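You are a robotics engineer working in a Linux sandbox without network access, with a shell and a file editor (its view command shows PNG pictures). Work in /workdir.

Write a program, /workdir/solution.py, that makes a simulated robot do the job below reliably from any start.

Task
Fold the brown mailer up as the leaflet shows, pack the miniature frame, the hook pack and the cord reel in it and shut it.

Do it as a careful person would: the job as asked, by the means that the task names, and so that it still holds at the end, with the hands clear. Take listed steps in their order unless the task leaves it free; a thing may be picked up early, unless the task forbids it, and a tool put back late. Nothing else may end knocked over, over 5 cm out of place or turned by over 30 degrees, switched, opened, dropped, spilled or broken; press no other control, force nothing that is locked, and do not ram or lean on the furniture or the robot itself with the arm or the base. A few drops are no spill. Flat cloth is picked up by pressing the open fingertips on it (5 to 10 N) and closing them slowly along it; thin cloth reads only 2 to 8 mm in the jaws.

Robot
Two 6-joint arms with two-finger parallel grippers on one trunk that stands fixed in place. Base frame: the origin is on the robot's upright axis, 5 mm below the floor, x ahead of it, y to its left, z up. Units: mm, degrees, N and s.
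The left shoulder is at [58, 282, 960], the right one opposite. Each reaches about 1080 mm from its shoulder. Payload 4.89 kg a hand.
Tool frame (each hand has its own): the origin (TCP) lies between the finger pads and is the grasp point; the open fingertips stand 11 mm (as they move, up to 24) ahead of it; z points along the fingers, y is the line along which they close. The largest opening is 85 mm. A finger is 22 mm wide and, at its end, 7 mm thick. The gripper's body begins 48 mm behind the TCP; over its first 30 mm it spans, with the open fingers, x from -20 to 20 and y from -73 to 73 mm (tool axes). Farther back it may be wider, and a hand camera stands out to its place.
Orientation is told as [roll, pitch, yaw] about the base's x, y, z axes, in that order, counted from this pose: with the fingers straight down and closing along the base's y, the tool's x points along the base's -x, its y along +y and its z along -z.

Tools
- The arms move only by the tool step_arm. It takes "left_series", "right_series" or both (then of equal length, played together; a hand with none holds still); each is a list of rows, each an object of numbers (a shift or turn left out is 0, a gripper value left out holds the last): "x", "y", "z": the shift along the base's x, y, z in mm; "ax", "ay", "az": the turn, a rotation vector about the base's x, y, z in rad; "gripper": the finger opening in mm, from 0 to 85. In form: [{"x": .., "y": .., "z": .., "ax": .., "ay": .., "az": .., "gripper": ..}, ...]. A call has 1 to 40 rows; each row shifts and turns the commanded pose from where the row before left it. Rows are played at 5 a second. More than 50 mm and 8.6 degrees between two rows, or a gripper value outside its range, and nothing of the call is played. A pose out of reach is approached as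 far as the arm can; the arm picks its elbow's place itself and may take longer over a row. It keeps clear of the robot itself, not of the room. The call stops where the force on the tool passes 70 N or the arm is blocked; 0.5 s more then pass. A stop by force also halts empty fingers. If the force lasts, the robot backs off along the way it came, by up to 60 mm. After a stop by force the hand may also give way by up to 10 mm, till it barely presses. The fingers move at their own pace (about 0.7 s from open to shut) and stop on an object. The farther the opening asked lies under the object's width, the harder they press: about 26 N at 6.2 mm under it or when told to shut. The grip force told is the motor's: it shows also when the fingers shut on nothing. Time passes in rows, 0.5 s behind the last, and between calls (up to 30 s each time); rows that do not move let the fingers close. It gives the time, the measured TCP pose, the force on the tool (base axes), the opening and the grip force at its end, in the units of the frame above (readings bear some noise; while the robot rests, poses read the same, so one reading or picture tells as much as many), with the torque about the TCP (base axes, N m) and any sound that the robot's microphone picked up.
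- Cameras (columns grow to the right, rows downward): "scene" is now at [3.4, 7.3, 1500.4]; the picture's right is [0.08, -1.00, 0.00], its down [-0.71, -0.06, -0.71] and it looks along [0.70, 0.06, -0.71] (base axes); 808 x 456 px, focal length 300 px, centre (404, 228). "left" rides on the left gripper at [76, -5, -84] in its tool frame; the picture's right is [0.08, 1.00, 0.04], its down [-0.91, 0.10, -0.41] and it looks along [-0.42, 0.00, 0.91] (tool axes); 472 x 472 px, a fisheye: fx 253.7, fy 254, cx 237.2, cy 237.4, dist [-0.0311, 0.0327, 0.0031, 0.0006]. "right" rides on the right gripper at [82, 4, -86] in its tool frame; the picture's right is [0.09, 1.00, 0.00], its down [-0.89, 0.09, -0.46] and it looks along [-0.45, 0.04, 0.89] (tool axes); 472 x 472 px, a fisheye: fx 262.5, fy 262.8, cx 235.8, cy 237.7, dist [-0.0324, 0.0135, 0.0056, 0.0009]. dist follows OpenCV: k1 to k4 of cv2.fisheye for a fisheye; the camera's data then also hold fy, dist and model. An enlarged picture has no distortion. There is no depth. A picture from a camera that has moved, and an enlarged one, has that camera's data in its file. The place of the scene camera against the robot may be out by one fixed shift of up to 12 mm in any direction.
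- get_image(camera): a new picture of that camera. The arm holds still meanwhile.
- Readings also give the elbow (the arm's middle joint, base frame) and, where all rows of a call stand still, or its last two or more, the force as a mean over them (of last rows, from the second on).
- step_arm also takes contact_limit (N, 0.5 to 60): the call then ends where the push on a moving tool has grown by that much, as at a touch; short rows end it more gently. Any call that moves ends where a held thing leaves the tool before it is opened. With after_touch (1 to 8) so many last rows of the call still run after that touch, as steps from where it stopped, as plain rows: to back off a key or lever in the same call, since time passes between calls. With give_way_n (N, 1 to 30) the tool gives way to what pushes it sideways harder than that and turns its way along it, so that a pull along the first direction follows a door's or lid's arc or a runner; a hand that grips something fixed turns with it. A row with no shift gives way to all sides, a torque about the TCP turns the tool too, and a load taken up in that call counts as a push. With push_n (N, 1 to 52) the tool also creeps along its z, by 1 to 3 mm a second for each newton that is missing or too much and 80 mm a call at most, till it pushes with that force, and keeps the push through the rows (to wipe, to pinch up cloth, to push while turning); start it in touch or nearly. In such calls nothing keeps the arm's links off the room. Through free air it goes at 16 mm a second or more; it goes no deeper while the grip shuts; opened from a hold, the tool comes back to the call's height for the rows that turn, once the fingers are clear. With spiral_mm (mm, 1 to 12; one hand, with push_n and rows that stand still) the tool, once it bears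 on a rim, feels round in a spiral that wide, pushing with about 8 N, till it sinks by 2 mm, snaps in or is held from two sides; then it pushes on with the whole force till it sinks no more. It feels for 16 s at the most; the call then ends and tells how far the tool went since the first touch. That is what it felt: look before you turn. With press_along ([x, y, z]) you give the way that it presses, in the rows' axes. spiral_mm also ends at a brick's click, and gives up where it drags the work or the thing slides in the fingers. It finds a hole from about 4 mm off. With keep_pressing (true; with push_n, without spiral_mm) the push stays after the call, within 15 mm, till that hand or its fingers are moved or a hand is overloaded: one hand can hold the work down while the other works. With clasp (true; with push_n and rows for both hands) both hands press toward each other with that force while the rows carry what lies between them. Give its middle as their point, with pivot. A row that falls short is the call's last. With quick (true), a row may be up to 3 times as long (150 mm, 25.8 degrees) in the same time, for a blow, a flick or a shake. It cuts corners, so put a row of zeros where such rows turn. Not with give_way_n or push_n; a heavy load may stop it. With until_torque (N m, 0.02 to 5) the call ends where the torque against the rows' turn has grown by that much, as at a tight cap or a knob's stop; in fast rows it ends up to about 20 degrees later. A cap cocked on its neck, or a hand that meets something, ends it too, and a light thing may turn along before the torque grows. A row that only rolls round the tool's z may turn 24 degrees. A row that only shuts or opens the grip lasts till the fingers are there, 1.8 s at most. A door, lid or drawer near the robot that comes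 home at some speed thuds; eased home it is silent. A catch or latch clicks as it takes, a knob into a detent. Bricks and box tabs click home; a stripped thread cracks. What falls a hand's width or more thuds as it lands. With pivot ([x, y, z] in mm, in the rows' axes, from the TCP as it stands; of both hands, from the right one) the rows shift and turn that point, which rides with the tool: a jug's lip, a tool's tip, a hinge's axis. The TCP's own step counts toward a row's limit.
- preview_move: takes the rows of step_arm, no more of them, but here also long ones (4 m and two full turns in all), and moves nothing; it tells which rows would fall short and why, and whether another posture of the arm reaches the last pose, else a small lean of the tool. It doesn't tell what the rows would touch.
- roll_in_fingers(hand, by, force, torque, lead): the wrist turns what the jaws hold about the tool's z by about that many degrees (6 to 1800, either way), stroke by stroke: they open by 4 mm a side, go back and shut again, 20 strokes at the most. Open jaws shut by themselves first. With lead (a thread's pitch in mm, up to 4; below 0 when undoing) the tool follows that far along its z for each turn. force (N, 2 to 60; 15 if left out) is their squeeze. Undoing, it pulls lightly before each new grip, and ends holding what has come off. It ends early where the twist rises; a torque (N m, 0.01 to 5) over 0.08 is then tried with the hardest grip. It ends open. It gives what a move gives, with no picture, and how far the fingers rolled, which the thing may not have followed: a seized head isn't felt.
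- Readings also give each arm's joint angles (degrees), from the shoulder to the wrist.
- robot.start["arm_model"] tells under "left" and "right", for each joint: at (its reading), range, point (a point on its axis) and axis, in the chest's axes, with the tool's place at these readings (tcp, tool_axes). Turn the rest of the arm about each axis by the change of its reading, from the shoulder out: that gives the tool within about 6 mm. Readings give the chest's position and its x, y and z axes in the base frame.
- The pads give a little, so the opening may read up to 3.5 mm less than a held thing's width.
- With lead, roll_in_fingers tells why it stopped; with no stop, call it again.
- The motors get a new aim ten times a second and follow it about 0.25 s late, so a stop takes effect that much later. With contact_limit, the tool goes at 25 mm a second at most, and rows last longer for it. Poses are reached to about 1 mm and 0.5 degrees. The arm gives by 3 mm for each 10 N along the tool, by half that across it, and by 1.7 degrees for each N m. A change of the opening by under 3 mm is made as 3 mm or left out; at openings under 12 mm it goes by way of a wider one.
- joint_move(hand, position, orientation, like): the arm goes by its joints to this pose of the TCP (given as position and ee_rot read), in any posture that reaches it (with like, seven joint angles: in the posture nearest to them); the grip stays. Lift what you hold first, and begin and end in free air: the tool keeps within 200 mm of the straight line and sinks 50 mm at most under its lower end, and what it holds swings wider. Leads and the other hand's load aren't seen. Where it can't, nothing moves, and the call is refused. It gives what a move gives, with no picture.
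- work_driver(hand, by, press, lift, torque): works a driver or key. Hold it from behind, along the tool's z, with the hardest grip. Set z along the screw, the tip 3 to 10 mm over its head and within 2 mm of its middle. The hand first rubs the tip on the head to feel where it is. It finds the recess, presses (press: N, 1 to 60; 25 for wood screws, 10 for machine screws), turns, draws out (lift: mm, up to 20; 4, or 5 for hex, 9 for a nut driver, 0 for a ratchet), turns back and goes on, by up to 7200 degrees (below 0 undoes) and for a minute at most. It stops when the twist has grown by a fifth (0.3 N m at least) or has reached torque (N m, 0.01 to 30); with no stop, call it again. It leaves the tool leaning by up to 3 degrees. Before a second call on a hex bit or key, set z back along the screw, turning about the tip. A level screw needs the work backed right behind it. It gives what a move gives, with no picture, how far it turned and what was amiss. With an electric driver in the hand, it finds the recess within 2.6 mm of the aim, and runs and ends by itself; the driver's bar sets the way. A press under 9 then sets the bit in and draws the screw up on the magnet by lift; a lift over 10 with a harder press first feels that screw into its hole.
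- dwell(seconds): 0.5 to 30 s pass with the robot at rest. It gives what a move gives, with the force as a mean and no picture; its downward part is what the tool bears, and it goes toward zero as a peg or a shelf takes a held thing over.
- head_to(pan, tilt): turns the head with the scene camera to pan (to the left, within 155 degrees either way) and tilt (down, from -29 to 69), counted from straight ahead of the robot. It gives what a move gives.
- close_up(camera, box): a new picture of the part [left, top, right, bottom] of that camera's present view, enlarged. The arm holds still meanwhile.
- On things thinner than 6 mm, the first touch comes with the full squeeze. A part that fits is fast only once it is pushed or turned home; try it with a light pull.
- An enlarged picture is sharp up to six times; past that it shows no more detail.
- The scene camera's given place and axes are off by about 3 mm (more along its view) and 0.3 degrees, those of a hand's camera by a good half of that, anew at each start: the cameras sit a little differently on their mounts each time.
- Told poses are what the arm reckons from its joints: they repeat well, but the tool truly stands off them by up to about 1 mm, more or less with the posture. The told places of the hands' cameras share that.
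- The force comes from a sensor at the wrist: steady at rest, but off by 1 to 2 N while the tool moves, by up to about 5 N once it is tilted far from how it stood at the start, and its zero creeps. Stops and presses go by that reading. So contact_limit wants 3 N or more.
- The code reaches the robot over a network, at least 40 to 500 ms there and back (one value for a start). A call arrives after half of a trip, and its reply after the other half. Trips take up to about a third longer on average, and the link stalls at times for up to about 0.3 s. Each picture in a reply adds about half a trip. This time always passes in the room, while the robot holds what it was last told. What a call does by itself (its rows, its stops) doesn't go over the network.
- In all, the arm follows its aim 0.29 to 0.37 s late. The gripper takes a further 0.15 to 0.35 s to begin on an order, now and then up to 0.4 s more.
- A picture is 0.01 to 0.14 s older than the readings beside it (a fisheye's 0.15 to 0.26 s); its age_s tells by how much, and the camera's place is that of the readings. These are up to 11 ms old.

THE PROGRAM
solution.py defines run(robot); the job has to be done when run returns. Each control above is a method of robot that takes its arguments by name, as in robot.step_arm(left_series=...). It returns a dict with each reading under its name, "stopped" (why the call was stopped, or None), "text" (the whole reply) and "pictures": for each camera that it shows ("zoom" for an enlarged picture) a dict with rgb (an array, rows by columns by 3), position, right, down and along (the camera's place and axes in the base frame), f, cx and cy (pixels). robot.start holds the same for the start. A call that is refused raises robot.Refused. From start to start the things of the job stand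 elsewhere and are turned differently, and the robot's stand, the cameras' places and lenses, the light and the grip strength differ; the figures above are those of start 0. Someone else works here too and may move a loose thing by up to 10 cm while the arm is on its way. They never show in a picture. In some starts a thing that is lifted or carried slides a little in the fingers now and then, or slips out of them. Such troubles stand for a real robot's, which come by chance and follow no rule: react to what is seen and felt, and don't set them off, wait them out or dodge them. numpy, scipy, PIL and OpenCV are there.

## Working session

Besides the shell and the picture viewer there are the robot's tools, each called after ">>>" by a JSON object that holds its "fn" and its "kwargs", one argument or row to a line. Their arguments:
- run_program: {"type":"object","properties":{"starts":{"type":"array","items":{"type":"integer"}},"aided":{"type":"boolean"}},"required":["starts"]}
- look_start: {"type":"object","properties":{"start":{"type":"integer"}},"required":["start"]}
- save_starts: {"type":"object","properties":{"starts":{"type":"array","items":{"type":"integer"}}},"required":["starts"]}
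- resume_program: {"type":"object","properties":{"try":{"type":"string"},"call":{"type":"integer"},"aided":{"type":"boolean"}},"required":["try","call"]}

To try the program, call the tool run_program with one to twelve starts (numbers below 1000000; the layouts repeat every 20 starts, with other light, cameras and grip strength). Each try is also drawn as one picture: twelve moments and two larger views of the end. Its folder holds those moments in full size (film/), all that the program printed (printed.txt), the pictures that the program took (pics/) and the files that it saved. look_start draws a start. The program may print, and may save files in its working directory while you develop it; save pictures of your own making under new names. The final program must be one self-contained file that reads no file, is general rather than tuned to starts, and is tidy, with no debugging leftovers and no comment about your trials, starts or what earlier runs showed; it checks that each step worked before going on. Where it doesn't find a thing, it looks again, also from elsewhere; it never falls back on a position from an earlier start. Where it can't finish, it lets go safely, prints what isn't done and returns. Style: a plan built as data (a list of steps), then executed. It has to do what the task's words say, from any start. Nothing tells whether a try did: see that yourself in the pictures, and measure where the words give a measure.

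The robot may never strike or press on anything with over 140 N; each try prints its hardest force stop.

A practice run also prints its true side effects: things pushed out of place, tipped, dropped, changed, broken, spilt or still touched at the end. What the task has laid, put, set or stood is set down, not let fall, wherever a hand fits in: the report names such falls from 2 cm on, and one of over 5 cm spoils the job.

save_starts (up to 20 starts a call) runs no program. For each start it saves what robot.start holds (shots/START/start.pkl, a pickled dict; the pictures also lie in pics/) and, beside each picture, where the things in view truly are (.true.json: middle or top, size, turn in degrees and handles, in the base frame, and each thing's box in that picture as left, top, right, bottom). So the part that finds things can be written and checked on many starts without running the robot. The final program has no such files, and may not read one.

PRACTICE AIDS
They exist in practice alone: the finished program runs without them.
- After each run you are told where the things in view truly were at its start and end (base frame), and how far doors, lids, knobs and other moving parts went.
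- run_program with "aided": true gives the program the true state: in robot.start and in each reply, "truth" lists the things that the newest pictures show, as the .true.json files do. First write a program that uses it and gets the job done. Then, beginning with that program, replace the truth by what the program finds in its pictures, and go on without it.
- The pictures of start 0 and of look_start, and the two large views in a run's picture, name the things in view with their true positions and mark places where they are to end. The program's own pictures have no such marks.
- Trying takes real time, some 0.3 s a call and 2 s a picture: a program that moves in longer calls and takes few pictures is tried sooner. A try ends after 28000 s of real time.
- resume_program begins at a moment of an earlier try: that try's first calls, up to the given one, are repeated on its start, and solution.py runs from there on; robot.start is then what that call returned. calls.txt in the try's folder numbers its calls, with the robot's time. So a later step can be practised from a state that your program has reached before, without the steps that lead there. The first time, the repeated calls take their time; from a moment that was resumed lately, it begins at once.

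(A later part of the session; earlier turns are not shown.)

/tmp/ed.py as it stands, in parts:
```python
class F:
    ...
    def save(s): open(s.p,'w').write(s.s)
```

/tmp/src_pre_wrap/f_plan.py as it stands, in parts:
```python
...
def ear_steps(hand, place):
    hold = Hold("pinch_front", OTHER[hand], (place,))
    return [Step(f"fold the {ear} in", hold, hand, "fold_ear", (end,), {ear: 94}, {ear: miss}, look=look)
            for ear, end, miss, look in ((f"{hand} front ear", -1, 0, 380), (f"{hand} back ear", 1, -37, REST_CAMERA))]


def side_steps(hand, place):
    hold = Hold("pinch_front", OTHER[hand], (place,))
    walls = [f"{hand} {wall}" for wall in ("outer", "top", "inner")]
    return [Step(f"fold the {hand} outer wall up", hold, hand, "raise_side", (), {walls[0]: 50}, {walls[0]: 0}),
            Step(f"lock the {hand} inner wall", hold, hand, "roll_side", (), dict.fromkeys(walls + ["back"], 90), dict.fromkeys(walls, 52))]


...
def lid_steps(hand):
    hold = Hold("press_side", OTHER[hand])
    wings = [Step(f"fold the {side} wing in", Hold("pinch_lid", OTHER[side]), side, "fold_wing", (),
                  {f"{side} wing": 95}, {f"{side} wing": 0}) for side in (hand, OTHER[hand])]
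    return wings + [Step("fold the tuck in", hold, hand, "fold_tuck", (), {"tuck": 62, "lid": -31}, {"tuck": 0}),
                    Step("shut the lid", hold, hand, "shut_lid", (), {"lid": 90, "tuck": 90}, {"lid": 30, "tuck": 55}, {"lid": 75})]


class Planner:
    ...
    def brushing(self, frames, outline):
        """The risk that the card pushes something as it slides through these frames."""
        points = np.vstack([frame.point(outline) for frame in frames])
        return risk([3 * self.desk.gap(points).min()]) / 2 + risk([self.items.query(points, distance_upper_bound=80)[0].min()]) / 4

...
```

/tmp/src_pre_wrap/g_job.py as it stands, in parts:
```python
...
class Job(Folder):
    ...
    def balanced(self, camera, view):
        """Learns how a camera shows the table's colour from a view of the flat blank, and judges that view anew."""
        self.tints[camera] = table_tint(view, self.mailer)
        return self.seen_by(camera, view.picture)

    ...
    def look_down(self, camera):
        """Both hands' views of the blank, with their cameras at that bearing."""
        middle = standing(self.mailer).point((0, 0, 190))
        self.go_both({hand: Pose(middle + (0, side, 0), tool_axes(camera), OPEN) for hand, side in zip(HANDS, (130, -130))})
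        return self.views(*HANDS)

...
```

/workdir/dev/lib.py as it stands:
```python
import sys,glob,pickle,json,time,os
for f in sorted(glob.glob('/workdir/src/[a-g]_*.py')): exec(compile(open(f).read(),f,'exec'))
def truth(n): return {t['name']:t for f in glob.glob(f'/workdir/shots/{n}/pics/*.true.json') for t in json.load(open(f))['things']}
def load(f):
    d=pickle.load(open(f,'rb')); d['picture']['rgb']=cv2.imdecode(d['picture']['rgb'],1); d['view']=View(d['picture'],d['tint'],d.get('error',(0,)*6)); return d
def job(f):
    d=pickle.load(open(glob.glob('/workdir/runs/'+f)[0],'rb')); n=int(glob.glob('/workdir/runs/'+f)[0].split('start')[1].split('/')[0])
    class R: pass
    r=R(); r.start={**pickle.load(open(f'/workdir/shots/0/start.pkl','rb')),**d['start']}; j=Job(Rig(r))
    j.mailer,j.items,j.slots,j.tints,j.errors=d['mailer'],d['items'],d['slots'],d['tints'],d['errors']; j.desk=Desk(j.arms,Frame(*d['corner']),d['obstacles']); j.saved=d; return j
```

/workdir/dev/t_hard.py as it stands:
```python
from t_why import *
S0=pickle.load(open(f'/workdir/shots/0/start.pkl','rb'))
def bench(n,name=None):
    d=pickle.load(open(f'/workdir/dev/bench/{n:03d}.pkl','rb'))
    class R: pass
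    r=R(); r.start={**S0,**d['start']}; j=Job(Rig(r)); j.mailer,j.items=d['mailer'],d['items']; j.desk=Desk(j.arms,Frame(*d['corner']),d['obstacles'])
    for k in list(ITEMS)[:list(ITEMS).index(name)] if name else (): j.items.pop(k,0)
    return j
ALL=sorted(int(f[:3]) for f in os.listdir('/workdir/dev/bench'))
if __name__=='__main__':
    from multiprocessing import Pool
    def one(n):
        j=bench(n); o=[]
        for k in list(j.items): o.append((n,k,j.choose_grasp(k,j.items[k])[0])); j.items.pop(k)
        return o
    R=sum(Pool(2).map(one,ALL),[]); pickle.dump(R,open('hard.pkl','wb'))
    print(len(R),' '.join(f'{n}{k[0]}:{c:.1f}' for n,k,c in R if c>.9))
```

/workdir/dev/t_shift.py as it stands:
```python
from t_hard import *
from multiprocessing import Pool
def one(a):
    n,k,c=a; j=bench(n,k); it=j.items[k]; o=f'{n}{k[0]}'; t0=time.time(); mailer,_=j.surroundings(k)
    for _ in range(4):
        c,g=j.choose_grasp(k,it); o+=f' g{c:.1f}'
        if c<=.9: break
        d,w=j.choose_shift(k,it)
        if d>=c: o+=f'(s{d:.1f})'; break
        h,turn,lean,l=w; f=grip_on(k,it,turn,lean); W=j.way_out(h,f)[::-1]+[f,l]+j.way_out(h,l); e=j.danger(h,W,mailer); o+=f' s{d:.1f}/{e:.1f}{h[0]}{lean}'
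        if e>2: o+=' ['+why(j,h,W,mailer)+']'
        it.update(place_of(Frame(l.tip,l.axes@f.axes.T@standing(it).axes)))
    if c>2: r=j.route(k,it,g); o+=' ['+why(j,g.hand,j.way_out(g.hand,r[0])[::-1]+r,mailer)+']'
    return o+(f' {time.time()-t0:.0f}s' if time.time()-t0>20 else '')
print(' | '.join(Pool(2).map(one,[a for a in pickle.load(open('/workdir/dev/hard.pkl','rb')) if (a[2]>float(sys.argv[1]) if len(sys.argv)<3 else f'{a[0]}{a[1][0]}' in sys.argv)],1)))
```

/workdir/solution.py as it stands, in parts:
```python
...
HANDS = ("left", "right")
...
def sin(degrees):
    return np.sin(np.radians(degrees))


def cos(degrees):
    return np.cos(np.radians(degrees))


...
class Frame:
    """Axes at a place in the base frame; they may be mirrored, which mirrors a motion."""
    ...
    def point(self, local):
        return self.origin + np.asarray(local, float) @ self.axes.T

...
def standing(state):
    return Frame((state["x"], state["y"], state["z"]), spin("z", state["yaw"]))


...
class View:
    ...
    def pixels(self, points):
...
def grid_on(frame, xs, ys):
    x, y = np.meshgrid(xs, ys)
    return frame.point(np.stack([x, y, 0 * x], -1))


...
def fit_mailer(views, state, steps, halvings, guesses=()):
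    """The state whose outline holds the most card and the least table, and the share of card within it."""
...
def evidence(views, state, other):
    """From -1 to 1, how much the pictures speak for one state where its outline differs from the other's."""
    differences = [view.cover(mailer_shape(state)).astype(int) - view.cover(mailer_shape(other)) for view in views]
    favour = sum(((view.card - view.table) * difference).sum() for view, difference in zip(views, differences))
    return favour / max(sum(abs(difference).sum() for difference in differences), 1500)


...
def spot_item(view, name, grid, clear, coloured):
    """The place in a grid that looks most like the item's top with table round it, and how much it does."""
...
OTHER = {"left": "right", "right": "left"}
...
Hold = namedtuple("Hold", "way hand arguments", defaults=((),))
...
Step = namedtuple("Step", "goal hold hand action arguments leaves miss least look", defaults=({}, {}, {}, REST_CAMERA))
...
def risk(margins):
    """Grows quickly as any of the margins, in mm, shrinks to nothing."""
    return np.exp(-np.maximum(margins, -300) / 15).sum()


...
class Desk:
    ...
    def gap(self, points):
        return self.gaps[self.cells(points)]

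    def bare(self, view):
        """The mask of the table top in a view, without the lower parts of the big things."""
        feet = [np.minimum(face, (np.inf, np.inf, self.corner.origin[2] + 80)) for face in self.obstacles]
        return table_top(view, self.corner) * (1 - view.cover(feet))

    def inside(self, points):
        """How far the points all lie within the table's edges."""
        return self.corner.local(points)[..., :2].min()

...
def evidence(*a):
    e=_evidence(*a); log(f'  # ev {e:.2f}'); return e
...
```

```bash
cd /workdir; cat > /tmp/e12.py <<'EOF'
from ed import F
f=F('src/f_plan.py')
f('''"roll_side", (), dict.fromkeys(walls + ["back"], 90), dict.fromkeys(walls, 52))]
''','''"roll_side", (),
                 dict.fromkeys(walls + ["back"], 90), dict.fromkeys(walls, 52))]
''')
f('''    square = Step("square the back wall", Hold("pinch_front", OTHER[hand], (place,)), hand, "square_back", (), {"back": 90}, least={"back": 80})
    return ear_steps(OTHER[hand], place) + ear_steps(hand, place) + [square] + side_steps(hand, place) + side_steps(OTHER[hand], place)
''','''    hold = Hold("pinch_front", OTHER[hand], (place,))
    return (ear_steps(OTHER[hand], place) + ear_steps(hand, place)
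            + [Step("square the back wall", hold, hand, "square_back", (), {"back": 90}, least={"back": 80})]
            + side_steps(hand, place) + side_steps(OTHER[hand], place))
''')
f('''"shut_lid", (), {"lid": 90, "tuck": 90}, {"lid": 30, "tuck": 55}, {"lid": 75})]
''','''"shut_lid", (),
                         {"lid": 90, "tuck": 90}, {"lid": 30, "tuck": 55}, {"lid": 75})]
''')
f('''        return risk([3 * self.desk.gap(points).min()]) / 2 + risk([self.items.query(points, distance_upper_bound=80)[0].min()]) / 4
''','''        off_items = self.items.query(points, distance_upper_bound=80)[0].min()
        return risk([3 * self.desk.gap(points).min()]) / 2 + risk([off_items]) / 4
''')
f('''                    + risk(4 * (self.items.query(tips)[0] - 14)) + sum(abs(lean)''','''                    + risk(4 * (self.items.query(tips)[0] - 14))
                    + sum(abs(lean)''')
f('''"""The steps for the two walls, and their place: the front wall is lifted from below, so it has to jut over the table's edge."""''',
  '''"""The steps for the two walls, and their place: to be lifted, the front wall has to jut over the table's edge."""''')
f('''                options.append((back + front + self.brushing(frames, outline) + distance / 1500, distance, turn, back_hand, front_way))
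''','''                cost = back + front + self.brushing(frames, outline) + distance / 1500
                options.append((cost, distance, turn, back_hand, front_way))
''')
f(''' + lid_steps(hand) + [Step("take the hands away", None, None, "gather", ())]''',''' + lid_steps(hand) + [LEAVE]''')
f('''SURVEY = Step("survey the table and plan the work", None, None, "survey", ())
''','''SURVEY = Step("survey the table and plan the work", None, None, "survey", ())
LEAVE = Step("take the hands away", None, None, "gather", ())
''')
f.save()
f=F('src/g_job.py')
f('''        corners = overview.pixels(standing(self.mailer).point([(400 * cos(angle), 130 + 330 * sin(angle), 0) for angle in range(0, 360, 30)]))
''','''        ring = [(400 * cos(angle), 130 + 330 * sin(angle), 0) for angle in range(0, 360, 30)]
        corners = overview.pixels(standing(self.mailer).point(ring))
''')
f('''        self.mailer, _ = fit_mailer([*map(self.balanced, HANDS, self.look_down(180))], self.mailer, dict(x=16, y=16, z=8, yaw=4), 4)
''','''        views = [self.balanced(hand, view) for hand, view in zip(HANDS, self.look_down(180))]
        self.mailer, _ = fit_mailer(views, self.mailer, dict(x=16, y=16, z=8, yaw=4), 4)
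''')
f('''        clear = self.desk.bare(view)
        item, likeness = spot_item(view, name, grid_on(Frame((*centre[:2], self.mailer["z"]), np.eye(3)), marks, marks), clear, coloured)
''','''        grid, clear = grid_on(Frame((*centre[:2], self.mailer["z"]), np.eye(3)), marks, marks), self.desk.bare(view)
        item, likeness = spot_item(view, name, grid, clear, coloured)
''')
f('''(0, aside, 0) for aside in (0, 50''','''(0, aside, 0)
                         for aside in (0, 50''')
f(''' + risk([8 * wall]) + abs(grasp.lean) / 200''',''' + risk([8 * wall])
                    + abs(grasp.lean) / 200''')
f('''            if min(others.query(trail[-1])[0], off_box, self.desk.gap(trail).min(), self.desk.inside(trail)) < item["length"] / 2 + 10:
''','''            room = min(others.query(trail[-1])[0], off_box, self.desk.gap(trail).min(), self.desk.inside(trail))
            if room < item["length"] / 2 + 10:
''')
f('''        return (all(self.mailer[crease] >= angle for crease, angle in step.least.items())
                and evidence(views, {**self.mailer, **{crease: step.leaves[crease] for crease in step.miss}}, {**self.mailer, **step.miss}) > -0.08)
''','''        folded = {**self.mailer, **{crease: step.leaves[crease] for crease in step.miss}}
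        return (all(self.mailer[crease] >= angle for crease, angle in step.least.items())
                and evidence(views, folded, {**self.mailer, **step.miss}) > -0.08)
''')
f.save()
EOF
PYTHONPATH=/tmp python3 /tmp/e12.py; grep -nE '^.{131,}' src/*.py | cut -c1-60; cat src/[a-g]_*.py > solution.py; python3 -c "import solution; print('ok')"; python3 -m pyflakes solution.py 2>&1 | head; cat dev/p.sh dev/b.sh; head -20 dev/t_plan.py
```

```text
ok
python3.13: No module named pyflakes
cd /workdir/dev; export OMP_NUM_THREADS=1; (python3 t_plan.py 0 1 22 23 4 5 6 7 8 9 > /tmp/a.txt 2>&1 &  python3 t_plan.py 10 11 12 13 14 15 36 17 18 19 > /tmp/b.txt 2>&1; wait); cat /tmp/a.txt; grep -q Traceback /tmp/a.txt || cat /tmp/b.txt
#!/bin/bash
# b.sh [truth-threshold] [stop-goal] [resume job.pkl] [tries]
cd /workdir; cat src/[a-g]_*.py dev/xlib.py > solution.py
python3 - "$@" >> solution.py <<'P'
import sys,zlib,pickle,numpy as np
a=sys.argv[1:]+['']*4
print('USE_TRUTH=',a[0] or 0); print('STOP=',repr(a[1])); print('TRIES=',a[3] or 1)
if a[2]: d=pickle.load(open(a[2],'rb')); print('RESUME=',repr(zlib.compress(pickle.dumps(d))))
else: print('RESUME=None')
P
from lib import *
N9='far near bench j6 sing s1 s2 s3 obst'.split()
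def worst(mg,n=9): i=np.argmin(mg); return f"{'lrx'[i//n]}.{(N9+['armbox','box'])[i%n] if i<2*n else ''} {mg[i]:.0f}"
def setup(n):
    T=truth(n); m=T['brown mailer']; S=pickle.load(open(f'/workdir/shots/{n}/start.pkl','rb')); v=View(S['pictures']['scene'],None,(0,)*6)
    z=m['foot_top_z'][0]; s,_=find_blank(v,z); v=View(v.picture,table_tint(v,s),(0,)*6); C=find_corner(v,s); D=Desk({h:Arm(S,h) for h in HANDS},C,find_obstacles(v,C))
    items={k:dict(x=T[k]['centre'][0],y=T[k]['centre'][1],z=z,yaw=T[k]['yaw'],length=T[k]['size'][0],width=T[k]['size'][1]) for k in ITEMS if k in T}
    class R: pass
    r=R(); r.start=S; j=Job(Rig(r)); j.desk=D; j.items=items; j.mailer=s
    return j
if __name__=='__main__':
  for n in map(int,sys.argv[1:]):
    j=setup(n); D,s,items=j.desk,j.mailer,j.items; z=s['z']; t=time.time()
    P=make_plan(D,s,items,[]); mid=standing(s).point((0,0,190))
    out=[worst(D.margins({h:track([Pose(mid+(0,y,0),tool_axes(c),OPEN) for c in(110,180,250)]+[j.rest_pose(h),j.park_pose(h)]) for h,y in zip(HANDS,(130,-130))}))]
    F=standing(s)
    if P[0].action=='shove':
        d,tn,sc=P.pop(0).arguments; E=along_arc(F,d,tn); ps=pushers([F,E],sc,4); F=E
        out.append(f"{d} {tn} {[(a[0],b) for a,b in sc]} {worst(D.margins({h:track(ps[h]) for h in HANDS}))} it{Planner(D,items).items.query([p.tip for h in HANDS for p in ps[h]])[0].min():.0f}")
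    for st in(P[:2],P[2:3],P[3:12]+P[15:-1]):
```

```bash
cd /workdir/dev; export OMP_NUM_THREADS=1; (timeout 300 python3 t_plan.py 0 11 > /tmp/a.txt 2>&1 & timeout 300 python3 t_shift.py 37h 64h > /tmp/b.txt 2>&1; wait); cat /tmp/a.txt /tmp/b.txt; cd ..; wc solution.py; tail -22 solution.py
```

```text
0 13 70 20 [(172, 0), (153, 24)] r.obst 11 it102 | l0 l.obst 62 [320  45] 6 | r180 x. 71 | l0 x. 18 [206 107] -20
11 10 70 -15 [(172, 0), (153, 24)] r.obst 53 it36 | l0 l.obst 73 [317  54] 9 | r180 x. 71 | l0 x. 26 [203 129] -50
37h g3.8 s2.2/1.3l12 g1.2 s0.7/0.2l-41 g0.1 | 64h g3.1 s2.4/2.0l32 g0.5
 1676 10764 90098 solution.py
        except Trouble:
            self.mailer.update(before)
            raise


def run(robot):
    job = Job(Rig(robot))
    plan, done, failures, outdated = [SURVEY], [], [], True
    while plan and failures.count(plan[0].goal) < TRIES:
        try:
            if outdated and done:
                plan, outdated = make_plan(job.desk, job.mailer, job.items, done), False
            job.carry_out(plan[0], plan[0].goal in failures)
            done.append(plan[0].goal)
            plan = plan if outdated else plan[1:]
        except (Trouble, robot.Refused) as trouble:
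            print(f"Trying to {plan[0].goal}: {trouble}")
            failures.append(plan[0].goal)
            outdated |= isinstance(trouble, Displaced)
            job.withdraw()
    if plan:
        print("The mailer is not finished. Not done: " + ", ".join(step.goal for step in plan) + ".")
```

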